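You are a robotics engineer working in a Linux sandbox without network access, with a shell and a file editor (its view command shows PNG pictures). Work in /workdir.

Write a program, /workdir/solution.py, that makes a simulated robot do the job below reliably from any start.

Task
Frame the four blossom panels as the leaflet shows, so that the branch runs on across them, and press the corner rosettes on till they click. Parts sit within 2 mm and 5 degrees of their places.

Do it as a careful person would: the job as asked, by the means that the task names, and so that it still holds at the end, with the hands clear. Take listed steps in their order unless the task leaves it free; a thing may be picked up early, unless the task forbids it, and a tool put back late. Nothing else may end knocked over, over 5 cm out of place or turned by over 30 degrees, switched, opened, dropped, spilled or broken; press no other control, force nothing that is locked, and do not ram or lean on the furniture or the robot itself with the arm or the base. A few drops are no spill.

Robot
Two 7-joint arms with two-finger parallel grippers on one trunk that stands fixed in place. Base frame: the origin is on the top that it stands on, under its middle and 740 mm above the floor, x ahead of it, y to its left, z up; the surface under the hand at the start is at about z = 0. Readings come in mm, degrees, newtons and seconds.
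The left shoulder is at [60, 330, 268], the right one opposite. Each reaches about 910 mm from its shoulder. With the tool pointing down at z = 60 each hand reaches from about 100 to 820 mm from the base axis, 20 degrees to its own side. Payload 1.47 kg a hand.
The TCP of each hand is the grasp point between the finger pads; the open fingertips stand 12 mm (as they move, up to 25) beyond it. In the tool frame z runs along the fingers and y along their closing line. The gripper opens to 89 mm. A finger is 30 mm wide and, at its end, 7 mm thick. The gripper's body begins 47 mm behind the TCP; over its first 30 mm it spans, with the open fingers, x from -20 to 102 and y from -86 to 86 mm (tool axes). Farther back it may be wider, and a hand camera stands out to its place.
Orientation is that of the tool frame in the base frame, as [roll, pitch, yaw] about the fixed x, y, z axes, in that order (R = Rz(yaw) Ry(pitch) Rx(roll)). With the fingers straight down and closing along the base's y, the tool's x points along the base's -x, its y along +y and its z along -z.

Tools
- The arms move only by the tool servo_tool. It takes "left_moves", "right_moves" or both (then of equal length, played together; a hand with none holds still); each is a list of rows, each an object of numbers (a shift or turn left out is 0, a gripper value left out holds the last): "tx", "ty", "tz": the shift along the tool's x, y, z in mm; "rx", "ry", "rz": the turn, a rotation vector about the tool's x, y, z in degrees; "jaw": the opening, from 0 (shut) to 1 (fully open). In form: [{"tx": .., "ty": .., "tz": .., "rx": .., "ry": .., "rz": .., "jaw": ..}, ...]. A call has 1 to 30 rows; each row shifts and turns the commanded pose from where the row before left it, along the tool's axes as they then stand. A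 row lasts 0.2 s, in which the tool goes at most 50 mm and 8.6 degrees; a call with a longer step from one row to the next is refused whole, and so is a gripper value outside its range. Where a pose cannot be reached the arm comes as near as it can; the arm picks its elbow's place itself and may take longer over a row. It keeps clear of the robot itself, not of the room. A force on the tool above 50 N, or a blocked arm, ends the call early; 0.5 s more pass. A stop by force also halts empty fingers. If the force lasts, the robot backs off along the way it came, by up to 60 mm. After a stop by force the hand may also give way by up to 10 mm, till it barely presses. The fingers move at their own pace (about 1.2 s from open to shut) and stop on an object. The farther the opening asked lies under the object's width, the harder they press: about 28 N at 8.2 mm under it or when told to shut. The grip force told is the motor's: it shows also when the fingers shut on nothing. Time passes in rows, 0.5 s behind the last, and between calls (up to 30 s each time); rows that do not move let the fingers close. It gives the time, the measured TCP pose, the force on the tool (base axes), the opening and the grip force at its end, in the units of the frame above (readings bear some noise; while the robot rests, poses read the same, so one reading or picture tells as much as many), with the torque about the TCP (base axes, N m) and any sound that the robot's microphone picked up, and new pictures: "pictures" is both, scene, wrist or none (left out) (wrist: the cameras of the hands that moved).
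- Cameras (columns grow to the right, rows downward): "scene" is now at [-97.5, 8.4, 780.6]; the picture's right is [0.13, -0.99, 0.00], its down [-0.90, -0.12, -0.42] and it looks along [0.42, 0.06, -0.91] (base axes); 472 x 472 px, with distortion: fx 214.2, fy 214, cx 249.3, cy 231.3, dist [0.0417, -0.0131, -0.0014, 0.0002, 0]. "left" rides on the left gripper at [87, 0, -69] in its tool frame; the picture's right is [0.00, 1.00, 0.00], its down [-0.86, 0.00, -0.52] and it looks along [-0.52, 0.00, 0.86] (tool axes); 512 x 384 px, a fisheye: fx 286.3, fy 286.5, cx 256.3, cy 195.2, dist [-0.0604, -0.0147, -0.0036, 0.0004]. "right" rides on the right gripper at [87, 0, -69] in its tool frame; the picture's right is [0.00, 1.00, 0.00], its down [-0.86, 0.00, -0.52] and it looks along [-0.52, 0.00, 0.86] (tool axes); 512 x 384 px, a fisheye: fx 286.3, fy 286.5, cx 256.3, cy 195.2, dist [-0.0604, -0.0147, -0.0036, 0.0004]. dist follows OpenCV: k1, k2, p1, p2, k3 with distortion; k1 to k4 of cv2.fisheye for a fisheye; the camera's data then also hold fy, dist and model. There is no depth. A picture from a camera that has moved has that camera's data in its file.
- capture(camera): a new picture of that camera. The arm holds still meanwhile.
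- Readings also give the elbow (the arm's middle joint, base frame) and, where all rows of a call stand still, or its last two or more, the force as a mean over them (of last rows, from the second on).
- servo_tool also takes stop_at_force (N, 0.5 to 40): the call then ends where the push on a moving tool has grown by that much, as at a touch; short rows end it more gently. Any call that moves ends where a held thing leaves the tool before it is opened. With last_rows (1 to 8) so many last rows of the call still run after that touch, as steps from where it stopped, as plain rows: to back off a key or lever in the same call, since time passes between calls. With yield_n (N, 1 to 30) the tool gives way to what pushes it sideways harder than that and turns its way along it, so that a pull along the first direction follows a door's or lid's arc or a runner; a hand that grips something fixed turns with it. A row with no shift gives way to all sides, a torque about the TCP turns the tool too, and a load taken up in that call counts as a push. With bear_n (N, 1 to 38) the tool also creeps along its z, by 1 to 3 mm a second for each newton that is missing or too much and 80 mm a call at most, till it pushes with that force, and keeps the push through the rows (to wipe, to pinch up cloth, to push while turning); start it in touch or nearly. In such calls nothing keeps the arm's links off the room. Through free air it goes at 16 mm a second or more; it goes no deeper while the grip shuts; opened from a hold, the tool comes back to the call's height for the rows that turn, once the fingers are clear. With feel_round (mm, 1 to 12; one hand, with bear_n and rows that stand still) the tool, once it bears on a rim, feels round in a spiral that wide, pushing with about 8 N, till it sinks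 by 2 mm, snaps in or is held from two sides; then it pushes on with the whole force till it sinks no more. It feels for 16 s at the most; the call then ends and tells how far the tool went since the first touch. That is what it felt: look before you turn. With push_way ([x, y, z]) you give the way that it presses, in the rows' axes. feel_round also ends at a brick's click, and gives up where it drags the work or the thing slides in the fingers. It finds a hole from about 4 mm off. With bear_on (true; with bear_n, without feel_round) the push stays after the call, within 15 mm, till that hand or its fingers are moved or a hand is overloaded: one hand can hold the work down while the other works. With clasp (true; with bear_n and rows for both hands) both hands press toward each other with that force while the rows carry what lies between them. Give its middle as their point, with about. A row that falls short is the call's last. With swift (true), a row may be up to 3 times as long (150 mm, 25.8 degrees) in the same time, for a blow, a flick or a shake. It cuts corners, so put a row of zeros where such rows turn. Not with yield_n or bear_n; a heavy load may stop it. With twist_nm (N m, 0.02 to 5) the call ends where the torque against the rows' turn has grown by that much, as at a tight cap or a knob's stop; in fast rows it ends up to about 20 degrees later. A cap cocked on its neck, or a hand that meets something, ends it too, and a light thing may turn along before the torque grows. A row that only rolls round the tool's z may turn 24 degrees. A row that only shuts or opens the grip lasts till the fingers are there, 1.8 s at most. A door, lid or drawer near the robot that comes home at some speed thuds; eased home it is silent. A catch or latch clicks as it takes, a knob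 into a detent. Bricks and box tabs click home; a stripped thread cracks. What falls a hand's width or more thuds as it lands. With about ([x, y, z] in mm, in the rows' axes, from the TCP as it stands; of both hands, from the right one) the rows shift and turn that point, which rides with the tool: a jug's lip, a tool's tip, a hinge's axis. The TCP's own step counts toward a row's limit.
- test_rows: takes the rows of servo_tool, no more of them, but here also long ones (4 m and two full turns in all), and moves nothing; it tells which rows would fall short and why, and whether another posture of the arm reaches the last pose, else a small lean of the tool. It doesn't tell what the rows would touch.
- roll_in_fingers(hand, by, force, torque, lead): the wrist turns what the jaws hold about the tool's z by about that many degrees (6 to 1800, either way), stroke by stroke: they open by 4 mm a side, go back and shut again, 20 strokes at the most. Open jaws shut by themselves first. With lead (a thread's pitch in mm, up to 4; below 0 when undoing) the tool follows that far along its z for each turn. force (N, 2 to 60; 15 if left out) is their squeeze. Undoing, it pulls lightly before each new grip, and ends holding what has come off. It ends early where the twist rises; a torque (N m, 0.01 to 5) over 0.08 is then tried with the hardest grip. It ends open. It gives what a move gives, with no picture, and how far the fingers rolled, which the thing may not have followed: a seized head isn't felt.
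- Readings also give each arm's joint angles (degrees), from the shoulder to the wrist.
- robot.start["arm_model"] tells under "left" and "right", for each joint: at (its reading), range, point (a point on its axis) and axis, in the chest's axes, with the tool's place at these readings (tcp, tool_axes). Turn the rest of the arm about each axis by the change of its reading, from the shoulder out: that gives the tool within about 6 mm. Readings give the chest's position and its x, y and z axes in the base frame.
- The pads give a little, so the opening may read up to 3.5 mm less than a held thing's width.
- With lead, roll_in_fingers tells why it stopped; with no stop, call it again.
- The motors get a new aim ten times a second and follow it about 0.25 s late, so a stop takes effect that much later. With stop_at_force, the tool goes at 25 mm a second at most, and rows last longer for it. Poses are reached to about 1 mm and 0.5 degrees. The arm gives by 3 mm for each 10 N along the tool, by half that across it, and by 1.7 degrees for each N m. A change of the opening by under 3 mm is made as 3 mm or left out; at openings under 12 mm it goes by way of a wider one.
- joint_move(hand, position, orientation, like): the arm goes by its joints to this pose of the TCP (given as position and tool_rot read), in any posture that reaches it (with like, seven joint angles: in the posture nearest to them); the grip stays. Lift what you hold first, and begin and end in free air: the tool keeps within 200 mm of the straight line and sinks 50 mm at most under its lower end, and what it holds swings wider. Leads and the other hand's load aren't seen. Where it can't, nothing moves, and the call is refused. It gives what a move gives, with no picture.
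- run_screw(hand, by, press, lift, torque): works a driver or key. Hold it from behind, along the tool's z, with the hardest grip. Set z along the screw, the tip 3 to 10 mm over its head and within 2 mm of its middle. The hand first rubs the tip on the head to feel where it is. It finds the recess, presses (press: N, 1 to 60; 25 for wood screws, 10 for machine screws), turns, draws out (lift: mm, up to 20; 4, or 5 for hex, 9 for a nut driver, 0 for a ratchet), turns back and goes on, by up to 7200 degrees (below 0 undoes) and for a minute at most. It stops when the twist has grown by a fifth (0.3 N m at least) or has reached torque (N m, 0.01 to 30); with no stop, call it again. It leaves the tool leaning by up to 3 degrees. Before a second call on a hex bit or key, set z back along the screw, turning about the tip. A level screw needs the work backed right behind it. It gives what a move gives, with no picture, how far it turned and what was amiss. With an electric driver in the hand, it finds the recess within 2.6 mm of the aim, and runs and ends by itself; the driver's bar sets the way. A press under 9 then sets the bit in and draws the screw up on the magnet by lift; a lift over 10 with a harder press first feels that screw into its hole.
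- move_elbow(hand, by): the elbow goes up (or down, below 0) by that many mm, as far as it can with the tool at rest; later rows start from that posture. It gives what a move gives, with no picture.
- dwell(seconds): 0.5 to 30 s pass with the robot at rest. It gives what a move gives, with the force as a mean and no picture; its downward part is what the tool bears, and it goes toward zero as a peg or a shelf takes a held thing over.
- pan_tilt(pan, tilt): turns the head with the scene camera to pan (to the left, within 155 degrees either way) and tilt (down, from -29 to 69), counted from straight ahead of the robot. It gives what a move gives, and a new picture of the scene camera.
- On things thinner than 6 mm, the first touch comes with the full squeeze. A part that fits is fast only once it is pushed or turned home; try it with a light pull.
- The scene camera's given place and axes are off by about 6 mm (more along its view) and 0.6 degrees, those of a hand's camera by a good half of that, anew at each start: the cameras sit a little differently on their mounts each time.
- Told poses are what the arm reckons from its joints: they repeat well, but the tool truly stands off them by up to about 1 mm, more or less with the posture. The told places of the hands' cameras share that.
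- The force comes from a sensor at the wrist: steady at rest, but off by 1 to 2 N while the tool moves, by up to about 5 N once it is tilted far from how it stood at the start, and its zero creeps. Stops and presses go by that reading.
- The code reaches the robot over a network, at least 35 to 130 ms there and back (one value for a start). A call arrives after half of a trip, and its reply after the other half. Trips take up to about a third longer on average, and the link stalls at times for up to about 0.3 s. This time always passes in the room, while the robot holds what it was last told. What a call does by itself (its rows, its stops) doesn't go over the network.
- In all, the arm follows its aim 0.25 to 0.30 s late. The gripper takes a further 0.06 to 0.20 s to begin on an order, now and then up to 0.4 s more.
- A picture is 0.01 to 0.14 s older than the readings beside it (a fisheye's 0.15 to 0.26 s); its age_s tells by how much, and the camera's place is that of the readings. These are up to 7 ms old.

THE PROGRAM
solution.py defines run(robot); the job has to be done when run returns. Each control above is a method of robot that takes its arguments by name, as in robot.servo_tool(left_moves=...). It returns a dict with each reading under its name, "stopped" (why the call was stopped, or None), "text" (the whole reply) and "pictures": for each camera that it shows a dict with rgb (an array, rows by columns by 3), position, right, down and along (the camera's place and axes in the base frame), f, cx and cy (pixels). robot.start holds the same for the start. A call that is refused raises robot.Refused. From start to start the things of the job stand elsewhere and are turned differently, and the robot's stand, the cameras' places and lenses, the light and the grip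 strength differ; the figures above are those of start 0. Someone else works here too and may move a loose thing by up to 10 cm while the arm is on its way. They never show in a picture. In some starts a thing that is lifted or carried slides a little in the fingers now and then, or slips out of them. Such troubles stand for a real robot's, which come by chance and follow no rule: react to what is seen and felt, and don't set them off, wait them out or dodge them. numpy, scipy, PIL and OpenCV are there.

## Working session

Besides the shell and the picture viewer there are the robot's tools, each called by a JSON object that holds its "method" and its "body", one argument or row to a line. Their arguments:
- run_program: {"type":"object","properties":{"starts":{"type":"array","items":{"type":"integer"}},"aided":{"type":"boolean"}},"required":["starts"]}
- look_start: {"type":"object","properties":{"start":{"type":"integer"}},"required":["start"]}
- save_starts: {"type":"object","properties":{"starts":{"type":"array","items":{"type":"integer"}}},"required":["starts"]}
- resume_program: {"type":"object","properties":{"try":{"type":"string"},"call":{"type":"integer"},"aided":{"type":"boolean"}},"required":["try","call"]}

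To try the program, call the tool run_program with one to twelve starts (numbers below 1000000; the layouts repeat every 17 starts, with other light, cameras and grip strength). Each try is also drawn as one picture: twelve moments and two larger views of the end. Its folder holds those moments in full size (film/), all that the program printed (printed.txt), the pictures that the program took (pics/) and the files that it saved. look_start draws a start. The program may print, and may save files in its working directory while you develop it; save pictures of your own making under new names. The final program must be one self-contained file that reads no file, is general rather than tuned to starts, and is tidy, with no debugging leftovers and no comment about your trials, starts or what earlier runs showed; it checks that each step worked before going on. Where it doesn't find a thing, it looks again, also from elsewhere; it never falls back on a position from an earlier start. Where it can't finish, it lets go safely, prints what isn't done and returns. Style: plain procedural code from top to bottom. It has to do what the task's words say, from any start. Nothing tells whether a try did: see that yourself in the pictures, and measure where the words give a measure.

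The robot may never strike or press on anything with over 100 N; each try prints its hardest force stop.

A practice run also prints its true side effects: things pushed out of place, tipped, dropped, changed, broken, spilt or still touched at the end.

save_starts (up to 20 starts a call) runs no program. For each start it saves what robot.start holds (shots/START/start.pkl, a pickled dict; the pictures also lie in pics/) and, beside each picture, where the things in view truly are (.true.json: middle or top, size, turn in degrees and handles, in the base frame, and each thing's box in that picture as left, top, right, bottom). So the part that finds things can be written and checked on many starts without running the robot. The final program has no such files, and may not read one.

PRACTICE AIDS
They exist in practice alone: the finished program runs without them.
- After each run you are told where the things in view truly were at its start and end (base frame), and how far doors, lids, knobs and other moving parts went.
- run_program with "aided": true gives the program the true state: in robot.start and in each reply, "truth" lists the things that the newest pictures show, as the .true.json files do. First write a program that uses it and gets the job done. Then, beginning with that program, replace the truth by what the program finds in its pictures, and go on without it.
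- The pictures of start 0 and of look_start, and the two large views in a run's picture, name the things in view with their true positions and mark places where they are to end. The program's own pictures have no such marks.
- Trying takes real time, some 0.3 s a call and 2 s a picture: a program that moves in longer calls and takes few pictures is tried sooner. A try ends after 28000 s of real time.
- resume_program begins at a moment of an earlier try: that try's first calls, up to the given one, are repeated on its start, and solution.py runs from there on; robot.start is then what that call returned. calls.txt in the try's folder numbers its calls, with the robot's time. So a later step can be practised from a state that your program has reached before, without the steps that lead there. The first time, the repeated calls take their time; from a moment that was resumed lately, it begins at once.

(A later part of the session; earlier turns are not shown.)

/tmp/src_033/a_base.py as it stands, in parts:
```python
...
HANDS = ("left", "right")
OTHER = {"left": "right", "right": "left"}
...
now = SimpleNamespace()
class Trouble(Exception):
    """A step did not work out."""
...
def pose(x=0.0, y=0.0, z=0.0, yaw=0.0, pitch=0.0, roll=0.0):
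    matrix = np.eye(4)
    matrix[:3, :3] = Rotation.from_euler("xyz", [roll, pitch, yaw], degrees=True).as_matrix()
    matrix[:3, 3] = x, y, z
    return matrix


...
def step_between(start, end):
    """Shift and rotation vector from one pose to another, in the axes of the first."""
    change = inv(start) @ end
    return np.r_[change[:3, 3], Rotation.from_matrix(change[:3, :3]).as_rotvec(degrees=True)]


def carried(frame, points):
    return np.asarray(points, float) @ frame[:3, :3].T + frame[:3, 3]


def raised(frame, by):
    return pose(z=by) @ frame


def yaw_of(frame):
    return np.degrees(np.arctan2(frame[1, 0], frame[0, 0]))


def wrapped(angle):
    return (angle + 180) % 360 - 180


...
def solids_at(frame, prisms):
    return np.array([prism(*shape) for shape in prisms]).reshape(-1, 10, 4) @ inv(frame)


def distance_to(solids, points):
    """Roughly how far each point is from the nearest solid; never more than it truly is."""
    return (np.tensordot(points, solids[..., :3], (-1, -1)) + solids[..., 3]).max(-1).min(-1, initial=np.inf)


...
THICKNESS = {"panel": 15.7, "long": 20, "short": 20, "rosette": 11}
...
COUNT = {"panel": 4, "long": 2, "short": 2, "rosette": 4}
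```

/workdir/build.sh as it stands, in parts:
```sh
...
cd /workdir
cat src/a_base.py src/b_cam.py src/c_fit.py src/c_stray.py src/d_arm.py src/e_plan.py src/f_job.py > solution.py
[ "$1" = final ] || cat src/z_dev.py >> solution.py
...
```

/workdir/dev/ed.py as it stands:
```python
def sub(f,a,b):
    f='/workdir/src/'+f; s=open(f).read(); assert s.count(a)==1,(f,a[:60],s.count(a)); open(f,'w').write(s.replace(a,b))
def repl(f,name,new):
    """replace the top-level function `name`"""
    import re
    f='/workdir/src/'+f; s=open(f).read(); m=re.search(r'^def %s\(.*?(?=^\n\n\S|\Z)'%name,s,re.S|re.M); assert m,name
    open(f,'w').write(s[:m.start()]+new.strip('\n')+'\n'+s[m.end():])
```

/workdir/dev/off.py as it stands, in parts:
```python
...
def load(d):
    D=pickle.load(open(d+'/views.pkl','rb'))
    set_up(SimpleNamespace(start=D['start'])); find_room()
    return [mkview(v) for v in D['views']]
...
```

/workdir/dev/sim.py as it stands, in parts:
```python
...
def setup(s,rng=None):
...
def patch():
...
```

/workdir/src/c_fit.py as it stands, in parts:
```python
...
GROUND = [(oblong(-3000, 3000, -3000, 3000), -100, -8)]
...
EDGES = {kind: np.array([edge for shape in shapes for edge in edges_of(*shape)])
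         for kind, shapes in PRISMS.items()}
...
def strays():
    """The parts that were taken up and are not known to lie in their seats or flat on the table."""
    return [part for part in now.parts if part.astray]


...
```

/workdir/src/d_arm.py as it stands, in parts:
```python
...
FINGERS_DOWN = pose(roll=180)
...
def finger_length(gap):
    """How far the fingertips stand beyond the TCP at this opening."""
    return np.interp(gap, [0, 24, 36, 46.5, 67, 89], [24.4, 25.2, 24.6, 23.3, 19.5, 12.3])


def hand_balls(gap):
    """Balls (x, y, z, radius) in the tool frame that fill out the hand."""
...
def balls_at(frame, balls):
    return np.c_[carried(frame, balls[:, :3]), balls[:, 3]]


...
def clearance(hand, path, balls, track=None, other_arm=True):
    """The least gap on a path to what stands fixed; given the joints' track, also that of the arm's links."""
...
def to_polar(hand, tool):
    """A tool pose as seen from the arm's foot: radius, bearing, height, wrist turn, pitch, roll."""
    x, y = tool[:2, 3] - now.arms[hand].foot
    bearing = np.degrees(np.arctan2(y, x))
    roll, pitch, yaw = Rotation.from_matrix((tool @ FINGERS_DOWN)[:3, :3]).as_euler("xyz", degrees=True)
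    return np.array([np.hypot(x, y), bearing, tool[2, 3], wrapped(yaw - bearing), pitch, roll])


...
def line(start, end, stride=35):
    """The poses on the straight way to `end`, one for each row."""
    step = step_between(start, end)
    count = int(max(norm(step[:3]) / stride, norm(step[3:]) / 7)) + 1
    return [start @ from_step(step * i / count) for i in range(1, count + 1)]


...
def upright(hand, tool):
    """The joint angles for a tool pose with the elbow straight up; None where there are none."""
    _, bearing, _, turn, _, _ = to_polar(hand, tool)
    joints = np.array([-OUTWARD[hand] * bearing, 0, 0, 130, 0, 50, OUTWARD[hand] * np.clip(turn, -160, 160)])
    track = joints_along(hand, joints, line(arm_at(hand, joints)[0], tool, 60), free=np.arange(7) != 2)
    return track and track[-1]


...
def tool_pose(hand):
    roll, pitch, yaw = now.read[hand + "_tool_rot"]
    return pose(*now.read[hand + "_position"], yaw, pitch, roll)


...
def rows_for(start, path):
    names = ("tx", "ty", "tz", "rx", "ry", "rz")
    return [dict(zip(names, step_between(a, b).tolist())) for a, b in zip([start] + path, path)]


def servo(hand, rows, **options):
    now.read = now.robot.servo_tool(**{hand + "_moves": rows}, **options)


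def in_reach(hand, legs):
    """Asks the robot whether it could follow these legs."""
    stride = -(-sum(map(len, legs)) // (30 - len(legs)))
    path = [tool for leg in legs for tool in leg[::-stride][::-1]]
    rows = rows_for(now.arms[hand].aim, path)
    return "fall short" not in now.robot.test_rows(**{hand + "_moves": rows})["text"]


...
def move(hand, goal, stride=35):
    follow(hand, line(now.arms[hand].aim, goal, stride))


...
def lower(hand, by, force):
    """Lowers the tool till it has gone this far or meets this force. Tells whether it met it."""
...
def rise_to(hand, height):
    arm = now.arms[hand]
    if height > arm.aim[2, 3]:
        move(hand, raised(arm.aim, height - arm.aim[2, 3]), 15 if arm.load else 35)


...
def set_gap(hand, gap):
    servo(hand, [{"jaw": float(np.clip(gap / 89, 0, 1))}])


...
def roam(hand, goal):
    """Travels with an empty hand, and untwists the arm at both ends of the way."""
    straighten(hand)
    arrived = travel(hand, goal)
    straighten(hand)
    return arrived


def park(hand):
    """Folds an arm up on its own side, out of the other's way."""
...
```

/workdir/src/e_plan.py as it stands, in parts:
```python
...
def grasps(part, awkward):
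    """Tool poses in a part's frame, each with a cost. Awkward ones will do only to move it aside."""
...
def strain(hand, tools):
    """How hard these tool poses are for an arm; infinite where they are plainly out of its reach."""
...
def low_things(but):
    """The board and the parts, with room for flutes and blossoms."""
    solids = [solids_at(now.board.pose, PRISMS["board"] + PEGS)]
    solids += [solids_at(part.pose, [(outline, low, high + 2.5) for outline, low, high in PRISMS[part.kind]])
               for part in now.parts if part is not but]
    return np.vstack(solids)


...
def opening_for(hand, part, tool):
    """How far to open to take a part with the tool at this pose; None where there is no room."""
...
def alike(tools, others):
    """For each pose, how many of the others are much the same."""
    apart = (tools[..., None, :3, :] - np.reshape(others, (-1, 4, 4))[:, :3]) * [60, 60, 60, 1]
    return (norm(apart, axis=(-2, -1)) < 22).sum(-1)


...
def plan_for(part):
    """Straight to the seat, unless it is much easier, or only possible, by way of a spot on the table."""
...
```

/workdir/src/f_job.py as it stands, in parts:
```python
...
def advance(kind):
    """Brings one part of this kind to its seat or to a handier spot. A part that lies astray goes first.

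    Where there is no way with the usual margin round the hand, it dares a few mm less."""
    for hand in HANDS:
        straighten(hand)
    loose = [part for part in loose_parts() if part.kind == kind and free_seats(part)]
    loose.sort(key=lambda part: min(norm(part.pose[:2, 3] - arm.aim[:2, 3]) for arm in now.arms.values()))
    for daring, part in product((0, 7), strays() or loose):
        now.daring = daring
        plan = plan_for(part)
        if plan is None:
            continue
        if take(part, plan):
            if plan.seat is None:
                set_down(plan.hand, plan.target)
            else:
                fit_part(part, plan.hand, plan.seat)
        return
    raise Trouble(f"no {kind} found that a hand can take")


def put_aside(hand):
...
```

```bash
cd /workdir && cat src/c_fit.py
```

```text
# ---------------------------------------------------------------- fitting outlines to pictures

# How far a pose may be from the guess: along x, y, z (mm) and about them (degrees).
ON_TABLE = np.array([10, 10, 0.7, 0.3, 0.2, 5])
GROUND = [(oblong(-3000, 3000, -3000, 3000), -100, -8)]
BOARD_NEARBY = np.array([4, 4, 0.3, 0.1, 0.1, 1.5])
# The tint of the board's dark grey against that of the table's green.
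BOARD_TINT = (0.29, 0.16)


def edges_of(outline, low, high, upright=True):
    """Points on a prism's edges, each with the edge's direction and the normals of its two faces."""
    corners = np.c_[outline, np.zeros(len(outline))]
    sides = np.roll(corners, -1, 0) - corners
    up = np.array([0, 0, 1.0])
    normals = unit(np.cross(sides, up))
    edges = []
    for corner, side, normal, before in zip(corners, sides, normals, np.roll(normals, 1, 0)):
        count = int(np.clip(np.sqrt(norm(side)) * 2, 3, 28))
        for share in np.linspace(0, 1, count + 2)[1:-1]:
            edges += [(corner + share * side + z * up, unit(side), normal, face)
                      for z, face in ((low, -up), (high, up))]
        if upright:
            edges += [(corner + z * up, up, normal, before) for z in np.linspace(low, high, 5)[1:-1]]
    return edges


EDGES = {kind: np.array([edge for shape in shapes for edge in edges_of(*shape)])
         for kind, shapes in PRISMS.items()}
EDGES["board"] = np.array(edges_of(oblong(-146, 146, -100, 100), 0, BOARD_TOP) + [
    edge for x in POCKET_X for edge in edges_of(
        oblong(x - POCKET[0] / 2, x + POCKET[0] / 2, -POCKET[1] / 2, POCKET[1] / 2)[::-1],
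        POCKET_FLOOR, BOARD_TOP, upright=False)])


def thing(kind, frame, name=None):
    return SimpleNamespace(kind=kind, name=name or kind, pose=frame, seat=None,
                           astray=False, fallen=False, rest=(0, 0), misses=0)


def put_board(frame):
    """Notes where the board is, and with it what is seated on it."""
    now.board.pose = frame
    for part in now.parts:
        if part.seat is not None:
            part.pose = frame @ part.seat


def finger_solids(view):
    """The fingers and their linkage, as they stand in a picture."""
    inner, shapes = view.gap / 2 - 0.5, []
    for side in (-1, 1):
        shapes += [(oblong(-16, 16, side * inner, side * (inner + 9.5)), 0, finger_length(view.gap) + 1),
                   (oblong(-17, 17, side * inner, side * (inner + 18)), -38, 8),
                   (oblong(-24, 24, side * inner, side * 95), -90, -22)]
    return solids_at(view.tool, shapes + [(oblong(-60, 38, -55, 55), -130, -48)])


def is_sunk(item):
    """A panel in its pocket shows by its bright top face alone; all else by its colour's outline."""
    return item.kind == "panel" and item.seat is not None


def visible_edges(view, item):
    """Which edge points of a thing lie on its outline in this view, with the table or board behind.

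    Also gives these points, the edge's direction, the way outward and whether the table is behind."""
    eye = camera_of(view)[:3, 3]
    points = carried(item.pose, EDGES[item.kind][:, 0])
    along, one_face, other_face = np.moveaxis(EDGES[item.kind][:, 1:] @ item.pose[:3, :3].T, 1, 0)
    rays = points - eye
    chosen = other_face[:, 2] > 0.9 if is_sunk(item) else (rays * one_face).sum(1) * (rays * other_face).sum(1) < 0
    chosen &= project(view.lens, camera_of(view), points)[1]
    outward = unit(np.cross(along, rays))
    outward *= np.sign((outward * (one_face + other_face * (not is_sunk(item)))).sum(1))[:, None]
    groups = [solids_at(item.pose, PRISMS[item.kind]), solids_at(np.eye(4), GROUND),
              solids_at(now.board.pose, PRISMS["board"]), solids_at(now.board.pose, PEGS),
              finger_solids(view), now.tall]
    groups += [solids_at(part.pose, PRISMS[part.kind]) for part in now.parts if part is not item]
    groups += [solids_at(part.pose, TRIM.get(part.name, [])) for part in now.parts]
    owner = np.repeat(np.arange(len(groups)), [len(group) for group in groups])
    probes = [unit(rays[chosen]) + aside * outward[chosen] for aside in (-0.008, 0.002, 0.012)]
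    inside, *outside = (owner[ray_lengths(np.vstack(groups), eye, probe).argmin(1)] for probe in probes)
    backdrop = (0, 1) if item.kind == "board" else (0, 2) if is_sunk(item) else (1, 2)
    clear = (inside == 0) & np.isin(outside, backdrop).all(0)
    chosen[chosen] = clear
    return chosen, points[chosen], along[chosen], outward[chosen], outside[1][clear] == 1


def edge_marks(view, item, reach):
    """Looks across a thing's outline, `reach` pixels either way, for where its colour ends."""
    chosen, points, along, outward, on_green = visible_edges(view, item)
    pixels, ahead, beside = (project(view.lens, camera_of(view), points + d)[0] for d in (0, along, outward))
    tangent = unit(ahead - pixels)
    normal = tangent[:, ::-1] * [1, -1]
    normal *= np.sign((normal * (beside - pixels)).sum(1))[:, None]
    steps = np.arange(-reach - 3.5, reach + 3.6, 0.25)
    at = pixels[:, None] + steps[:, None] * normal[:, None]
    profile = np.mean([sample(view.lens["rgb"], at + aside * tangent[:, None]) for aside in (-2, -1, 0, 1, 2)], axis=0)
    backdrop = now.arms[view.hand].table_tint + np.outer(~on_green, BOARD_TINT)
    shade = np.tanh(norm(tint_of(profile) - backdrop[:, None], axis=2) / 0.35)
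    if is_sunk(item):
        shade = np.sqrt(profile) @ (0.1, 0.1, 0)
    elif item.kind in ("panel", "board"):
        shade[~on_green] = np.log(profile[~on_green] + 12) @ ((1, 0, -1) if item.kind == "panel" else (0, -1, 0))
    fall = -4 * gaussian_filter1d(shade, 3, axis=1, order=1, mode="nearest")
    peak = (fall * (1 - 0.4 * (steps / steps[-1]) ** 2))[:, 12:-12].argmax(1) + 12
    rows = np.arange(len(peak))
    found, middle = fall[rows, peak] > 0.05, peak

    # The edge lies where the colour is half way from that inside to that outside.
    for _ in range(2):
        centre = np.clip(np.round(middle).astype(int), 12, len(steps) - 13)
        window = profile[rows[:, None], centre[:, None] + np.arange(-12, 13)]
        window -= window[:, -4:].mean(1, keepdims=True)
        contrast = window[:, :4].mean(1, keepdims=True)
        inside = np.clip((window * contrast).sum(2) / ((contrast ** 2).sum(2) + 1e-6), 0, 1)
        middle = np.clip(centre + 17 * (inside[:, 4:-4].mean(1) - 0.5), peak - 7, peak + 7)
    shift = steps[0] + middle / 4
    return SimpleNamespace(
        view=view, points=points, pixels=pixels + shift[:, None] * normal, normal=normal, shift=shift,
        found=found & (abs(shift) < reach), lengthwise=abs(EDGES[item.kind][chosen, 1, 0]) > 0.7)


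def misfit(marks, camera, motion):
    """How many pixels the outline, moved by `motion`, is off the marks."""
    pixels = project(marks.view.lens, camera, carried(motion, marks.points))[0]
    return ((pixels - marks.pixels) * marks.normal).sum(1)[marks.found]


def best_step(residuals, guess, spread, scale):
    """The step with the least residuals, outliers aside, that stays near the guess."""
    step = np.zeros(len(spread))
    errors = residuals(step)
    slopes = np.transpose([(residuals(d) - errors) / 0.01 for d in 0.01 * np.eye(len(spread))])
    for factor in (4, 3, 2, 1.5, 1, 1, 1):
        weights = 1 / (1 + ((errors + slopes @ step) / (factor * scale)) ** 2)
        normal = slopes.T * weights @ slopes + np.diag(spread ** -2.0)
        step = np.linalg.solve(normal, guess * spread ** -2.0 - slopes.T * weights @ errors)
    return step


def fit(item, views, spread, reach=8, axes=None):
    """Moves a thing, and what is seated on it, till its outline lies on the pictures' edges.

    The spread holds in the thing's own frame, or in `axes` if that is given. Returns the share of
    the outline that then lies on an edge, along the thing or across it, whichever is less."""
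    if not views:
        return 0
    members = [item] + [part for part in now.parts if item is now.board and part.seat is not None]
    guess = item.pose if axes is None else axes
    pivot = inv(item.pose) @ guess
    for search in [reach] * 2 + [r for r in (8, 4) if r < reach] + [3, 2]:
        marks = [edge_marks(view, member, search) for view in views for member in members]
        frame = item.pose @ pivot

        def residuals(step):
            motion = frame @ from_step(step) @ inv(frame)
            return np.concatenate([misfit(m, camera_of(m.view), motion) for m in marks])

        step = best_step(residuals, step_between(frame, guess), spread, 0.2 + search / 8)
        item.pose = frame @ from_step(step) @ inv(pivot)
        if item is now.board:
            put_board(item.pose)
    marks = [edge_marks(view, member, 3) for view in views for member in members]
    good = np.concatenate([m.found & (abs(m.shift) < 2) for m in marks])
    lengthwise = np.concatenate([m.lengthwise for m in marks])
    groups = [] if item.kind in ("rosette", "board") else [good[lengthwise], good[~lengthwise]]
    return min([good.sum() / max(len(good), 8)] + [group.mean() for group in groups if len(group) > 3])


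def calibrate(views):
    """Finds how the cameras truly sit on the hands, from views of the board as it lies still."""
    spread = np.r_[ON_TABLE * [1, 1, 0.3, 0.1, 0.1, 1], np.tile([1.5, 1.5, 1.5, 0.3, 0.3, 0.3], 2)]
    level = pose(*now.board.pose[:2, 3], yaw=yaw_of(now.board.pose))
    for search in (8, 8, 4, 2, 2):
        marks = [edge_marks(view, now.board, search) for view in views]
        frames = [now.board.pose] + [now.arms[hand].mount for hand in HANDS]

        def stepped(step):
            return [frame @ from_step(part) for frame, part in zip(frames, step.reshape(3, 6))]

        def residuals(step):
            board, *mounts = stepped(step)
            return np.concatenate([misfit(m, m.view.tool @ mounts[HANDS.index(m.view.hand)], board @ inv(frames[0]))
                                   for m in marks])

        guess = np.concatenate([step_between(*pair) for pair in zip(frames, (level, CAMERA_MOUNT, CAMERA_MOUNT))])
        now.board.pose, now.arms["left"].mount, now.arms["right"].mount = stepped(
            best_step(residuals, guess, spread, 0.4 + search / 8))


# ---------------------------------------------------------------- finding things on the table

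CELL = 2.5


def table_maps(views):
    """The table from straight above: the cells' places and how gold and how green each one is."""
    x, y = np.meshgrid(*(np.arange(-size / 2 - 20, size / 2 + 20, CELL) for size in now.table_size))
    cells = carried(now.table, np.dstack([x, y, 0 * x + 10]))
    gold_sum, green_sum, total = 0, 0, 1e-6
    for view in views:
        eye = camera_of(view)[:3, 3]
        pixels, seen = project(view.lens, camera_of(view), cells)
        if now.leaflet is not None:
            seen[seen] = ray_lengths(now.leaflet, eye, cells[seen] - eye)[:, 0] > 1
        tint = cv2.remap(view.tint, pixels.astype(np.float32), None, cv2.INTER_LINEAR)
        gold, green = colours(tint, now.arms[view.hand].table_tint)
        weight = seen * unit(eye - cells)[..., 2] ** 6
        gold_sum, green_sum = gold_sum + weight * gold, green_sum + weight * green
        total = total + weight * np.where(gold | green, 1, 0.1)
    on_top = (abs(x) < now.table_size[0] / 2) & (abs(y) < now.table_size[1] / 2)
    return cells, np.float32(on_top * gold_sum / total), np.float32(green_sum / total)


def oblong_scores(image, kind, angles):
    """For each cell, how well a lone oblong of this kind matches the map there, and at which angle."""
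    length, width = SIZE[kind]
    span = np.arange(-np.ceil((np.hypot(length, width) / 2 + 20) / CELL), 0)
    span = np.r_[span, 0, -span[::-1]] * CELL
    x, y = np.meshgrid(span, span)
    best, best_angle = np.full(image.shape, -9.0), np.zeros(image.shape)
    for angle in angles:
        cos, sin = np.cos(np.radians(angle)), np.sin(np.radians(angle))
        past_end, past_side = abs(x * cos + y * sin) - length / 2, abs(y * cos - x * sin) - width / 2
        inside = (past_end < 0) & (past_side < 0)
        rim = inside & (np.maximum(past_end, past_side) > -12)
        ends = (past_side < 0) & (abs(past_end - 7) < 5)
        sides = (past_end < 0) & (abs(past_side - 7) < 5)
        kernel = (inside / inside.sum() + rim / rim.sum() - ends / ends.sum() - sides / sides.sum()) / 2
        score = cv2.filter2D(image, -1, np.float32(kernel), borderType=cv2.BORDER_REPLICATE)
        best_angle[score > best] = angle
        best = np.maximum(best, score)
    return best, best_angle


def covered(cells, item, margin):
    """Which cells lie under a thing or within a margin of it."""
    local = carried(inv(item.pose), cells)[..., :2]
    return (abs(local) < np.array(SIZE[item.kind]) / 2 + margin).all(-1)


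def find_oblongs(cells, image, kind, angles, count, least):
    """The best matches for a kind of thing in a map, best first."""
    score, angle = oblong_scores(image, kind, angles)
    found = []
    while len(found) < count and score.max() > least:
        at = np.unravel_index(score.argmax(), score.shape)
        found.append(thing(kind, pose(*cells[at][:2], yaw=yaw_of(now.table) + angle[at])))
        score[covered(cells, found[-1], SIZE[kind][1] / 2 - 2)] = -9
    return found


def blossom_matches(panel, views):
    """How like each of the leaflet's panels this one looks: {(name, turn): correlation}."""
    spots = np.array([(x, y, 17) for x in range(-68, 69, 2) for y in range(-20, 21, 2)], float)
    points, matches = carried(panel.pose, spots), dict.fromkeys(product(BLOSSOMS, (0, 180)), 0.0)
    for view in views:
        eye = camera_of(view)[:3, 3]
        pixels, seen = project(view.lens, camera_of(view), points)
        seen &= ray_lengths(np.vstack([finger_solids(view), now.tall]), eye, points - eye).min(1) > 1
        seen &= sample(view.lens["rgb"], pixels)[:, 1] < GLARE
        if seen.mean() < 0.3:
            continue
        blueness = sample(view.tint, pixels[seen])[:, 1]
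        for name, turn in matches:
            middles = np.cos(np.radians(turn)) * np.array(BLOSSOMS[name])
            petals = norm(spots[seen, None, :2] - middles, axis=2).min(1) < 10
            matches[name, turn] += unit(petals - petals.mean()) @ unit(blueness - blueness.mean()) / len(views)
    return matches


def name_panel(panel, views):
    """Names a panel by its blossoms and turns its frame the way the leaflet has it."""
    matches = blossom_matches(panel, views)
    done = [other.name for other in seated("panel")]
    name, turn = max((match for match in matches if match[0] not in done), key=matches.get)
    if panel.name not in BLOSSOMS or matches[name, turn] > 0.35:
        panel.name, panel.pose = name, panel.pose @ pose(yaw=turn)


def views_of(item, views, count):
    """The views that show a thing best."""
    middle = item.pose[:3, 3]

    def merit(view):
        return visible_edges(view, item)[0].sum() / norm(camera_of(view)[:3, 3] - middle) ** 2

    near = [view for view in views if project(view.lens, camera_of(view), middle)[1]]
    return sorted(near, key=merit, reverse=True)[:count]


def fit_loose(part, views, reach):
    """Fits a part that lies on the table; for a rosette it tries several turns of its corners."""
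    if part.kind != "rosette":
        return fit(part, views, ON_TABLE, reach)
    results, guess = [], part.pose
    for turn in (0, 15, -15):
        part.pose = guess @ pose(yaw=turn)
        quality = fit(part, views, ON_TABLE * [1, 1, 1, 1, 1, 10], reach)
        shifts = np.concatenate([edge_marks(view, part, 2).shift for view in views])
        results.append((np.sum(np.exp(-(shifts / 0.7) ** 2)) / max(len(shifts), 8), quality, part.pose))
    _, quality, found = max(results, key=lambda result: result[0])
    part.pose = found @ pose(yaw=45 * round(wrapped(yaw_of(guess) - yaw_of(found)) / 45))
    return quality


def find_board(views):
    """Finds the board and the leaflet."""
    cells, _, green = table_maps(views)
    boards = find_oblongs(cells, 1 - green, "board", range(0, 180, 2), 1, 0.4)
    if not boards:
        raise Trouble("the board is not to be seen")
    if now.leaflet is None:
        green[covered(cells, boards[0], 8)] = 1
        leaflets = find_oblongs(cells, 1 - green, "leaflet", range(-30, 31), 1, 0.25)
        if not leaflets:
            raise Trouble("the leaflet is not to be seen")
        now.leaflet = leaflet_solid(leaflets[0].pose)
        now.tall = np.vstack([now.tall, now.leaflet])
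    upward = now.table[:3, 1] if now.board is None else now.board.pose[:3, 1]
    now.board = boards[0]
    now.parts = [part for part in now.parts if part.seat is not None]
    put_board(now.board.pose @ pose(yaw=180 * (now.board.pose[:3, 1] @ upward < 0)))
    fit(now.board, views_of(now.board, views, 3), ON_TABLE)


def find_parts(views):
    """Lists the parts that lie flat on the table."""
    cells, gold, _ = table_maps(views)
    gold[covered(cells, now.board, 4)] = 0
    for kind in ("long", "panel", "short", "rosette"):
        for part in now.parts:
            gold[covered(cells, part, 4)] = 0
        missing = COUNT[kind] - len(seated(kind))
        if missing:
            now.parts += find_oblongs(cells, gold, kind, [0] if kind == "rosette" else range(0, 180, 2), missing, 0.45)
    for part in loose_parts():
        best = views_of(part, views, 3)
        if not best or fit_loose(part, best[:2], 6) < 0.4:
            now.parts = [other for other in now.parts if other is not part]
        elif part.kind == "panel":
            name_panel(part, best)


def loose_parts():
    return [part for part in now.parts if part.seat is None]


def strays():
    """The parts that were taken up and are not known to lie in their seats or flat on the table."""
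    return [part for part in now.parts if part.astray]


def seated(kind):
    return [part for part in now.parts if part.kind == kind and part.seat is not None]
```

```bash
cd /workdir && cat dev/sim.py | head -120; cat dev/all.sh; ls runs | tail -15; grep -nE "parts|TROUBLE|PLAN" runs/049_start184/log.txt | cut -c1-260 | tail -22
```

```text
"""kinematic stand-in for planner tests: no vision, no contact"""
from off import *
import copy
def jit(s): return pickle.load(open(f'/workdir/shots/{s%17}/start.pkl','rb'))
class Fake:
    Refused=RuntimeError
    def __init__(s,st): s.start=st; s.q={h:np.array(st[h+'_joint angles'],float) for h in HANDS}; s.gap={h:89. for h in HANDS}; s.t=0; s.aim={}; s.bad=0
    def reply(s):
        r=dict(stopped=None,text='',clock=s.t,heard='snap'); r['chest position']=s.start['chest position']
        for h in HANDS:
            T=s.aim.get(h,now.arms[h].aim); r[h+'_position']=T[:3,3].copy(); r[h+'_tool_rot']=Rotation.from_matrix(T[:3,:3]).as_euler('xyz',degrees=True)
            r[h+'_joint angles']=s.q[h]; r[h+'_finger_gap']=s.gap[h]; r[h+'_ft_force']=[0,0,0]
        return r
    def servo_tool(s,**k):
        h=[h for h in HANDS if h+'_moves' in k][0]; T=s.aim.get(h,now.arms[h].aim)
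        for r in k[h+'_moves']:
            T=T@from_step(np.array([r.get(n,0.) for n in ('tx','ty','tz','rx','ry','rz')])); s.t+=.2
            tr=joints_along(h,s.q[h],[T])
            if tr is None: s.bad+=1; LOG.append(("bad",h,s.q[h].round(),0,to_polar(h,T).round(),[0],"bad")) if s.bad==1 else 0
            else: s.q[h]=tr[0]
            if now.arms[h].load is not None and now.arms[h].grip is not None: s.top=max(getattr(s,'top',0),(T@now.arms[h].grip)[2,3]); s.high=getattr(s,'high',0)+((T@now.arms[h].grip)[2,3]>75)
            if 'jaw' in r: s.gap[h]=r['jaw']*89 if r['jaw']>0 or not s.closing else s.closing
        s.aim[h]=T; s.t+=.5
        return s.reply()
    def test_rows(s,**k): return dict(text='ok')
    def joint_move(s,hand,position,orientation,like):
        s.q[hand]=np.array(like); return s.reply()
    def move_elbow(s,hand,by):
        T=s.aim.get(hand,now.arms[hand].aim); q=s.q[hand]
        for i in range(120):
            tool,pts,ax=arm_at(hand,q); J=np.c_[np.cross(ax,tool[:3,3]-pts)/300,ax]; n=np.linalg.svd(J.T)[2][-1]
            rise=np.cross(ax[:3],pts[3]-pts[:3])[:,2]@n[:3]
            if abs(rise)<3: break
            tr=joints_along(hand,q+n*np.clip(rise/4,-3,3),[T])
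            if tr is None: break
            q=tr[0]
        s.q[hand]=q
        return s.reply()
def setup(s,rng=None):
    st=jit(s); R=Fake(st); R.closing=0; set_up(R); find_room()
    things=[]
    for t in truth(s):
        n,c,yaw=true_pose(t)
        kind='panel' if n in BLOSSOMS else n
        things.append(thing(kind,pose(c[0],c[1],0,yaw),n))
    now.board=[t for t in things if t.kind=='board'][0]
    if now.board.pose[:3,1]@now.table[:3,1]<0: now.board.pose=now.board.pose@pose(yaw=180)
    now.leaflet=leaflet_solid([t for t in things if t.kind=='leaflet'][0].pose); now.tall=np.vstack([now.tall,now.leaflet])
    now.parts=[t for t in things if t.kind in COUNT]
    return R
LOG=[]
def patch():
    S.look=lambda h: SimpleNamespace(hand=h,tool=tool_pose(h),gap=finger_gap(h))
    S.fit=lambda *a,**k: 1.0
    S.fit_loose=lambda *a,**k: 1.0; S.visible_edges=lambda *a:(np.ones(30),)
    S.name_panel=lambda *a: 1.0
    S.find_board=S.find_parts=S.calibrate=lambda *a: None
    tk=S.take
    def take(part,plan):
        now.robot.closing=SIZE[part.kind][1]
        a,b=to_polar(plan.hand,part.pose@plan.grasp),to_polar(plan.hand,plan.target@plan.grasp)
        LOG.append((part.name,part.pose[:2,3].round(),plan.hand,plan.gap,a[:5].round(),b[:5].round(),'relay' if plan.target[2,3]<5 else ''))
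        if len(LOG)>30: raise KeyError('loop')
        r=tk(part,plan); now.robot.closing=0
        if not r: LOG[-1]=LOG[-1][:-1]+(LOG[-1][-1]+" REDO "+str(joint_angles(plan.hand).round()),)
        return r
    S.take=take
    pr=S.press; S.press=lambda p,f:(p[2],pr(p,f)[1])
    S.off_seat=lambda *a:(0,0)
if __name__=='__main__':
    patch()
    for s in map(int,sys.argv[1:]):
        R=setup(s); LOG.clear(); t=time.time(); msg=''
        try:
            for h in HANDS: rise_to(h,330)
            nv=len(survey(0)),len(close_views(now.board.pose,0))
            for kind,count in COUNT.items():
                while len(seated(kind))<count: advance(kind)
        except (Trouble,KeyError) as e: msg='FAIL %r'%e
        print(s,nv,'cpu %.0f sim %.0f bad %d'%(time.time()-t,R.t,R.bad),'top %.0f high rows %d'%(R.top,R.high),msg)
        for l in LOG[:8 if 'loop' in msg else 30] + (LOG[-2:] if 'loop' in msg else []):
            if l[-1] or abs(l[4][4])>5 or max(l[4][0],l[5][0])>640: print('    ',*l)
(python3 dev/sim.py 0 1 2 3 4 5 6 7 8 > /tmp/a.txt 2>&1 &  python3 dev/sim.py 9 10 11 12 13 14 15 16 > /tmp/b.txt 2>&1; wait); cat /tmp/a.txt /tmp/b.txt
046_start7793
047_start7793
048_start7
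049_start184
049_start221
049_start222
049_start223
049_start224
049_start225
049_start226
049_start227
049_start228
049_start229
049_start230
049_start231
232:  575 v83 PLAN short [769.0, 553.0] None
233:  575 v83 TROUBLE no short found that a hand can take
244:  622 v90 parts [('short', 770.0, 554.0, -0.0, -74), ('rosette', 75.0, -53.0, 0.0, -136), ('rosette', 135.0, -2.0, -0.0, -116), ('rosette', 44.0, -126.0, -0.0, -152), ('rosette', 302.0, -292.0, -0.0, -131)]
245:  622 v90 PLAN short [770.0, 554.0] None
246:  622 v90 PLAN short [770.0, 554.0] None
247:  622 v90 TROUBLE no short found that a hand can take
260:  665 v97 parts [('short', 770.0, 554.0, -0.0, -73), ('rosette', 136.0, -2.0, -0.0, -126), ('rosette', 75.0, -54.0, -0.0, -129), ('rosette', 44.0, -125.0, -0.0, -114), ('rosette', 302.0, -292.0, -0.0, -151)]
261:  665 v97 PLAN short [770.0, 554.0] None
262:  665 v97 PLAN short [770.0, 554.0] None
263:  665 v97 TROUBLE no short found that a hand can take
275:  710 v104 parts [('short', 770.0, 554.0, -0.0, -74), ('rosette', 44.0, -124.0, 0.0, -156), ('rosette', 135.0, -1.0, -0.0, -154), ('rosette', 301.0, -291.0, -0.0, -126), ('rosette', 75.0, -53.0, -0.0, -142)]
276:  710 v104 PLAN short [770.0, 554.0] None
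277:  710 v104 PLAN short [770.0, 554.0] None
278:  710 v104 TROUBLE no short found that a hand can take
292:  756 v111 parts [('short', 769.0, 555.0, -0.0, -74), ('rosette', 135.0, -1.0, -0.0, -142), ('rosette', 75.0, -53.0, 0.0, -130), ('rosette', 44.0, -125.0, -0.0, -145), ('rosette', 301.0, -292.0, -0.0, -134)]
293:  756 v111 PLAN short [769.0, 555.0] None
294:  756 v111 PLAN short [769.0, 555.0] None
295:  756 v111 TROUBLE no short found that a hand can take
306:  802 v118 parts [('short', 769.0, 554.0, -0.0, -73), ('rosette', 74.0, -54.0, -0.0, -137), ('rosette', 135.0, -2.0, -0.0, -145), ('rosette', 44.0, -125.0, -0.0, -119), ('rosette', 302.0, -292.0, 0.0, -147)]
307:  802 v118 PLAN short [769.0, 554.0] None
308:  802 v118 PLAN short [769.0, 554.0] None
309:  802 v118 TROUBLE no short found that a hand can take
```

```bash
cd /workdir && cp -r src /tmp/src_before_drag && export PYTHONPATH=dev:$PYTHONPATH OMP_NUM_THREADS=1 && python3 - <<'EOF'
from ed import *
s=open('src/e_plan.py').read()
s=s.rstrip('\n')+'''


def ways_into_the_open(part):
    """The shifts along the table after which a part could be taken, each with a cost; the best few."""
    things, choices = np.vstack([low_things(part), now.tall]), []
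    outline = carried(part.pose, EDGES[part.kind][:, 0] * [1, 1, 0] + [0, 0, 8])
    for angle, distance in product(np.radians(range(0, 360, 30)), (40, 80)):
        shift = pose(distance * np.cos(angle), distance * np.sin(angle))
        gaps = [distance_to(things, outline + share * shift[:3, 3]).min() for share in np.linspace(0, 1, 9)]
        to_edge = (np.array(now.table_size) / 2 - abs(carried(inv(now.table) @ shift, outline)[:, :2])).min()
        if min(gaps) < min(gaps[0], 8) - 1 or to_edge < 30:
            continue
        takes = [(cost, hand, shift @ part.pose @ grasp) for (grasp, cost), hand in product(grasps(part, False), HANDS)]
        costs = [cost + strain(hand, tool) for cost, hand, tool in takes if opening_for(hand, part, tool)]
        choices.append((min(costs + [30]) - min(gaps[-1], 60) / 10, shift))
    return sorted(choices, key=lambda choice: choice[0])[:6]


def plan_drags(part):
    """Ways in which shut fingers on a part's top could draw it into the open, as (cost, hand, path)."""
    things, options = low_things(part), []
    top = carried(part.pose, (0, 0, THICKNESS[part.kind] + 1))
    for (cost, shift), hand, lean, yaw in product(ways_into_the_open(part), HANDS, (0, 20, -20, 40), range(0, 360, 30)):
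        tool = fingers_on(top, yaw, lean) @ pose(15 * np.sign(lean))
        path = [tool] + line(tool, shift @ tool, 8)
        cost += strain(hand, tool) + abs(lean) / 10 + alike(tool, now.arms[hand].tried)
        balls = np.vstack([balls_at(on_way, hand_balls(0)) for on_way in path])
        if (np.isfinite(cost) and (distance_to(things, balls[:, :3]) > balls[:, 3]).all()
                and clearance(hand, path, hand_balls(0)) > 4 and upright(hand, tool) is not None):
            options.append((cost, hand, path))
    return options
'''
s=s.replace('''def ways_into_the_open(part):''','''def fingers_on(point, yaw, lean):
    """The tool's pose with the tips of the shut fingers on a point."""
    return pose(*point, yaw=yaw, pitch=-lean) @ FINGERS_DOWN @ pose(z=-finger_length(0))


def ways_into_the_open(part):''')
open('src/e_plan.py','w').write(s)
repl('f_job.py','press','''def poise(options):
    """Brings shut fingers over the easiest of these (cost, hand, path) in reach. Returns the hand and the path."""
    for _, hand, path in sorted(options, key=lambda option: option[0]):
        park(OTHER[hand])
        set_gap(hand, 0)
        if roam(hand, raised(path[0], 25)) and in_reach(hand, [path]):
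            move(hand, raised(path[0], 12))
            return hand, path
    raise Trouble("no way to get the fingertips there")


def drag(part):
    """Draws a part that no hand can take into the open, with shut fingers that bear lightly on its top."""
    hand, path = poise(plan_drags(part))
    arm = now.arms[hand]
    arm.tried.append(path[0])
    if not lower(hand, 18, 4):
        raise Trouble(f"the {part.kind} is not where it was")
    servo(hand, [{}] * 3 + rows_for(path[0], path[1:]), bear_n=8, push_way=(-path[0][2, :3]).tolist())
    arm.aim = tool_pose(hand)
    rise_to(hand, path[0][2, 3] + 40)
    part.pose, part.astray = path[-1] @ inv(path[0]) @ part.pose, True


def press(point, force):
    """Presses on a point of the board with shut fingers. Returns the height reached and what was heard."""
    options = []
    for hand, lean in product(HANDS, (0, 10, -10, 20, -20)):
        for yaw in (yaw_of(now.arms[hand].aim), *range(0, 360, 30)):
            tool = fingers_on(carried(now.board.pose, point), yaw, lean)
            cost = strain(hand, tool) + abs(lean) / 3 + norm(step_between(now.arms[hand].aim, tool)) / 150
            if np.isfinite(cost) and clearance(hand, [tool], hand_balls(0)) > 4:
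                options.append((cost, hand, [tool]))
    hand, (tool,) = poise(options)
    lower(hand, 43, force)
    height, heard = tool_pose(hand)[2, 3] + point[2] - tool[2, 3], now.read.get("heard") or ""
    rise_to(hand, tool[2, 3] + 40)
    return height, heard
''')
sub('f_job.py','''        return
    raise Trouble(f"no {kind} found that a hand can take")
''','''        return
    if strays() or not loose:
        raise Trouble(f"no {kind} found that a hand can take")
    drag(loose[0])
''')
sub('f_job.py','''    Where there is no way with the usual margin round the hand, it dares a few mm less."""''','''    Where there is no way with the usual margin round the hand, it dares a few mm less; then it drags the part."""''')
EOF
./build.sh && cat dev/off.py | head -30; cat dev/ed.py
cat > dev/mcd.py <<'EOF'
"""drag fallback on the cases without a plan"""
from sim import *
patch()
R=[r for r in pickle.load(open('/tmp/mc_0.pkl','rb')) if not r[4]]
for r in R:
    s,name,xy,yaw=r[:4]
    setup(s)
    for h in HANDS: rise_to(h,330)
    for h in HANDS: park(h)
    p=min([q for q in now.parts if q.name==name and abs(wrapped(yaw_of(q.pose)-yaw))<2],key=lambda q:norm(q.pose[:2,3]-xy)); p.pose=pose(*xy,yaw=yaw)
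    order=list(COUNT); now.parts=[q for q in now.parts if order.index(q.kind)>=order.index(p.kind)]
    now.daring=7; t=time.time()
    W=ways_into_the_open(p); O=plan_drags(p); t1=time.time()-t
    msg=''
    try:
        hand,path=poise(O); sh=path[-1]@inv(path[0]); p.pose=sh@p.pose; rise_to(hand,200)
        for now.daring in (0,7):
            plan=plan_for(p)
            if plan: break
        msg=(hand,sh[:2,3].round(),to_polar(hand,path[0]).round(),'plan' if plan else 'NO PLAN',now.daring)
    except Trouble as e: msg=e
    print(s,name,xy,yaw,len(W),len(O),'%.0fs'%t1,msg)
EOF
python3 dev/mcd.py
```

```text
import sys,pickle,time,glob; sys.path.insert(0,'/workdir'); sys.path.insert(0,'/workdir/dev')
import solution as S
from solution import *
from truth import truth, short
np.set_printoptions(suppress=True,linewidth=200,precision=2)
class View(SimpleNamespace):
    def __getattr__(s,n):
        if n!='tint': raise AttributeError(n)
        s.tint=tint_of(smoothed(s.lens)); return s.tint
def mkview(v):
    v=View(**v)
    return v
def load(d):
    D=pickle.load(open(d+'/views.pkl','rb'))
    set_up(SimpleNamespace(start=D['start'])); find_room()
    return [mkview(v) for v in D['views']]
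def true_pose(t):
    n=short(t['name']); yaw=t['yaw']; c=np.array(t['centre'],float)
    if n in BLOSSOMS:
        yaw+=90; d={'blue':2.5,'red':-.5}.get(n,0); c[:2]+=d*np.array([np.cos(np.radians(yaw)),np.sin(np.radians(yaw))])
    return n,c,yaw+22.5*(n=='rosette')
def errs(s,things):
    out=[]
    for p in things:
        c=[true_pose(t) for t in truth(s)]; c=[t for t in c if t[0]==p.name]
        n,c,yaw=min(c,key=lambda t:norm(t[1][:2]-p.pose[:2,3]))
        per={'rosette':45,'panel':360}.get(p.kind,180)
        out.append('%s %.1f/%.0f q%.2f'%(n[:4],norm(c[:2]-p.pose[:2,3]),(yaw_of(p.pose)-yaw+per/2)%per-per/2,getattr(p,'quality',0))+(' m%.2f,%.2f'%tuple(sorted(p.matches.values())[:-3:-1]) if hasattr(p,'matches') else ''))
    return ' | '.join(out)
def overlay(view,items,reach=2,sc=2,fingers=False):
def sub(f,a,b):
    f='/workdir/src/'+f; s=open(f).read(); assert s.count(a)==1,(f,a[:60],s.count(a)); open(f,'w').write(s.replace(a,b))
def repl(f,name,new):
    """replace the top-level function `name`"""
    import re
    f='/workdir/src/'+f; s=open(f).read(); m=re.search(r'^def %s\(.*?(?=^\n\n\S|\Z)'%name,s,re.S|re.M); assert m,name
    open(f,'w').write(s[:m.start()]+new.strip('\n')+'\n'+s[m.end():])
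0 long [288.0, 307.0] -3 6 228 2s ('right', array([ 35., -20.]), array([677.,  70.,  45., -10.,   0.,  -0.]), 'plan', 0)
1 rosette [79.0, -1.0] -94 6 36 4s no way to get the fingertips there
2 short [402.0, 450.0] -179 6 240 3s ('left', array([40., 69.]), array([362.,  19.,  45.,  11.,   0.,  -0.]), 'plan', 0)
4 pink [158.0, -286.0] -86 6 6 3s ('right', array([80.,  0.]), array([110.,  22.,  45., 128., -40.,  -0.]), 'plan', 0)
4 pink [156.0, -299.0] -86 6 6 3s ('right', array([80.,  0.]), array([104.,  16.,  45., 134., -40.,  -0.]), 'plan', 0)
5 white [559.0, -150.0] -174 6 383 4s ('right', array([-40., -69.]), array([530.,  20.,  41.,  10.,   0.,  -0.]), 'plan', 0)
6 rosette [150.0, -313.0] 16 6 6 3s ('right', array([ 69., -40.]), array([  94.,   13.,   40., -133.,  -40.,   -0.]), 'plan', 0)
9 long [365.0, 486.0] 2 6 216 2s ('left', array([-20.,  35.]), array([343.,  27.,  45.,   3.,   0.,  -0.]), 'plan', 0)
10 rosette [465.0, -281.0] 112 6 0 2s no way to get the fingertips there
13 rosette [75.0, -15.0] 7 6 12 3s no way to get the fingertips there
14 short [810.0, 435.0] -73 6 66 4s ('left', array([-40.,  69.]), array([763.,   8.,  49.,  -8., -20.,  -0.]), 'NO PLAN', 7)
14 short [827.0, 475.0] -73 6 48 4s ('left', array([-69.,  40.]), array([786.,  11.,  49., -11., -20.,  -0.]), 'plan', 0)
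14 short [776.0, 540.0] -73 6 66 4s ('left', array([-69.,  40.]), array([752.,  16.,  49.,  14., -20.,  -0.]), 'plan', 0)
16 red [680.0, -158.0] 169 6 66 3s ('right', array([-69., -40.]), array([643.,  16.,  41., -76.,   0.,  -0.]), 'plan', 0)
```

```bash
cd /workdir && export PYTHONPATH=dev:$PYTHONPATH OMP_NUM_THREADS=1 && cat > /tmp/q.py <<'EOF'
from sim import *
patch()
for s,name,xy,yaw in [(1,'rosette',[79.,-1.],-94),(13,'rosette',[75.,-15.],7),(10,'rosette',[465.,-281.],112)]:
    setup(s)
    for h in HANDS: rise_to(h,330)
    for h in HANDS: park(h)
    p=min([q for q in now.parts if q.name==name and abs(wrapped(yaw_of(q.pose)-yaw))<2],key=lambda q:norm(q.pose[:2,3]-xy)); p.pose=pose(*xy,yaw=yaw)
    now.parts=[q for q in now.parts if q.kind=='rosette']
    now.daring=7
    print(s,'leaflet dist',distance_to(now.leaflet,p.pose[:3,3]+[0,0,8]), 'low', distance_to(low_things(p),p.pose[:3,3]+[0,0,8]), 'foot', [a.foot for a in now.arms.values()])
    for c,h,path in sorted(plan_drags(p),key=lambda o:o[0])[:40:4]:
        up=raised(path[0],25)
        q=upright(h,up)
        print('  ',round(c,1),h,to_polar(h,path[0]).round(),(path[-1]-path[0])[:2,3].round(),'clear',clearance(h,[path[0]],hand_balls(0)).round(1),clearance(h,[up],hand_balls(0)).round(1),q is not None and clearance(h,[up],hand_balls(0),[q]).round(1), q is not None and q.round())
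EOF
python3 /tmp/q.py
```

```text
1 leaflet dist 416.9117076531675 low 150.9999999999995 foot [array([ 59.9, 329.9]), array([  59.9, -330.1])]
   -1.6 left [330. -86.  40. -64. -40.  -0.] [ 69. -40.] clear 8.0 -2.8 -2.8 [  67.   -5.    0.  158.   67.   44. -140.]
   -1.5 left [332. -86.  40. -94. -40.  -0.] [ 69. -40.] clear 12.8 -2.8 -2.8 [  65.    6.    0.  144.   44.   58. -148.]
   -1.4 left [330. -86.  40. -64. -40.  -0.] [80. -0.] clear 8.0 -2.8 -2.8 [  67.   -5.    0.  158.   67.   44. -140.]
   -1.1 left [ 334.  -86.   40. -124.  -40.   -0.] [ 69. -40.] clear 8.0 -2.8 -2.8 [  70.   15.    0.  131.   26.   69. -157.]
   -0.9 left [ 334.  -86.   40. -124.  -40.   -0.] [80.  0.] clear 8.0 -2.8 -2.8 [  70.   15.    0.  131.   26.   69. -157.]
   -0.3 left [330. -86.  40. -64. -40.  -0.] [ 40. -69.] clear 8.0 -2.8 -2.8 [  67.   -5.    0.  158.   67.   44. -140.]
   -0.2 left [332. -86.  40. -94. -40.  -0.] [ -0. -80.] clear 12.8 -2.8 -2.8 [  65.    6.    0.  144.   44.   58. -148.]
   -0.2 right [330.  86.  40.  94. -40.  -0.] [ 0. 80.] clear 12.8 -2.8 -2.8 [  65.    6.    0.  145.   44.   58. -148.]
   0.2 left [ 334.  -86.   40. -124.  -40.   -0.] [ 40. -69.] clear 8.0 -2.8 -2.8 [  70.   15.    0.  131.   26.   69. -157.]
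13 leaflet dist 413.80757140046694 low 171.17960894121705 foot [array([ 60., 330.]), array([  60., -330.])]
   -1.5 left [346. -87.  40. -93. -40.  -0.] [ 69. -40.] clear 8.8 -2.8 -2.8 [  67.    7.    0.  142.   44.   58. -147.]
   -1.5 right [316.  87.  40.  93. -40.  -0.] [69. 40.] clear 8.8 -2.8 -2.8 [  65.    3.    0.  148.   44.   57. -148.]
   -0.2 left [346. -87.  40. -93. -40.  -0.] [ 40. -69.] clear 8.8 -2.8 -2.8 [  67.    7.    0.  142.   44.   58. -147.]
10 leaflet dist 200.28187633235038 low 232.78931230807353 foot [array([ 59.7, 329.8]), array([  59.7, -330.2])]
```

```bash
cd /workdir && export PYTHONPATH=dev:$PYTHONPATH OMP_NUM_THREADS=1 && python3 - <<'EOF'
from ed import *
repl('e_plan.py','plan_drags','''def plan_drags(part):
    """Ways in which shut fingers on a part's top could draw it into the open, as (cost, hand, path)."""
    things, options = np.vstack([low_things(part), solids_at(pose(z=12), GROUND)]), []
    top, leans = carried(part.pose, (0, 0, THICKNESS[part.kind] + 1)), (0, 20, -20, -32, 40, 55)
    for (cost, shift), hand, lean, yaw in product(ways_into_the_open(part), HANDS, leans, range(0, 360, 30)):
        tool = fingers_on(top, yaw, lean) @ pose(15 * np.sign(lean))
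        path = [tool] + line(tool, shift @ tool, 8)
        cost += strain(hand, tool) + abs(lean) / 10 + alike(tool, now.arms[hand].tried)
        balls = np.vstack([balls_at(on_way, hand_balls(0)) for on_way in path])
        if (np.isfinite(cost) and (distance_to(things, balls[:, :3]) > balls[:, 3]).all()
                and clearance(hand, path, hand_balls(0)) > 4 and upright(hand, tool) is not None):
            options.append((cost, hand, path))
    return options
''')
sub('f_job.py','roam(hand, raised(path[0], 25))','roam(hand, path[0] @ pose(z=-25))')
sub('f_job.py','''    rise_to(hand, path[0][2, 3] + 40)
    part.pose''','''    rise_to(hand, path[0][2, 3] + 40)
    part.pose''')
EOF
./build.sh && python3 dev/mcd.py; python3 /tmp/q.py | tail -4; python3 - <<'EOF'
from sim import *
setup(10); print(now.table, now.table_size, carried(inv(now.table),[465,-281,0]))
EOF
```

```text
0 long [288.0, 307.0] -3 6 320 3s ('right', array([ 35., -20.]), array([677.,  70.,  45., -10.,   0.,  -0.]), 'plan', 0)
1 rosette [79.0, -1.0] -94 6 88 5s ('left', array([ 69., -40.]), array([331., -87.,  41.,  87.,  32.,  -0.]), 'plan', 0)
2 short [402.0, 450.0] -179 6 358 4s ('left', array([40., 69.]), array([362.,  19.,  45.,  11.,   0.,  -0.]), 'plan', 0)
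4 pink [158.0, -286.0] -86 6 54 4s ('left', array([80., -0.]), array([624., -81.,  45., 111.,  32.,  -0.]), 'plan', 0)
4 pink [156.0, -299.0] -86 6 42 4s ('left', array([80., -0.]), array([636., -81.,  45., 111.,  32.,  -0.]), 'plan', 0)
5 white [559.0, -150.0] -174 6 480 5s ('right', array([-40., -69.]), array([530.,  20.,  41.,  10.,   0.,  -0.]), 'plan', 0)
6 rosette [150.0, -313.0] 16 6 42 4s ('left', array([ 69., -40.]), array([649., -82.,  41., 112.,  32.,  -0.]), 'plan', 0)
9 long [365.0, 486.0] 2 6 306 2s ('left', array([-20.,  35.]), array([343.,  27.,  45.,   3.,   0.,  -0.]), 'plan', 0)
10 rosette [465.0, -281.0] 112 6 33 3s ('left', array([-40.,  69.]), array([724., -56.,  38., -34., -55.,   0.]), 'plan', 0)
13 rosette [75.0, -15.0] 7 6 48 4s ('left', array([ 69., -40.]), array([346., -87.,  40., -93., -40.,  -0.]), 'plan', 0)
14 short [810.0, 435.0] -73 6 114 5s ('left', array([-40.,  69.]), array([763.,   8.,  49.,  -8., -20.,  -0.]), 'NO PLAN', 7)
14 short [827.0, 475.0] -73 6 78 4s ('left', array([-69.,  40.]), array([786.,  11.,  49., -11., -20.,  -0.]), 'plan', 0)
14 short [776.0, 540.0] -73 6 114 4s ('left', array([-69.,  40.]), array([752.,  16.,  49.,  14., -20.,  -0.]), 'plan', 0)
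16 red [680.0, -158.0] 169 6 102 3s ('right', array([-69., -40.]), array([643.,  16.,  41., -76.,   0.,  -0.]), 'plan', 0)
   1.3 right [410.   9.  38. -99. -55.   0.] [-80.  -0.] clear 7.1 7.1 7.1 [ 31.  27.   0. 120. -46.  76. 151.]
   2.9 left [724. -56.  38. -34. -55.   0.] [-35.  20.] clear 7.1 7.1 7.1 [  51.   46.    0.   90.   97.   31. -123.]
   3.2 right [399.   8.  38. -38. -55.  -0.] [-35.  20.] clear 6.8 6.8 6.8 [  25.    4.    0.  156. -110.   45.  157.]
   3.3 left [727. -57.  38.  57. -55.  -0.] [-35.  20.] clear 7.1 7.1 7.1 [ 69.  55.   0.  75. -72.  53. 117.]
[[ -0.71   0.71   0.   386.25]
 [ -0.71  -0.71  -0.   178.75]
 [ -0.     0.     1.     0.  ]
 [  0.     0.     0.     1.  ]] (1301.076416015625, 816.7083129882812) [269.41 380.78   0.  ]
```

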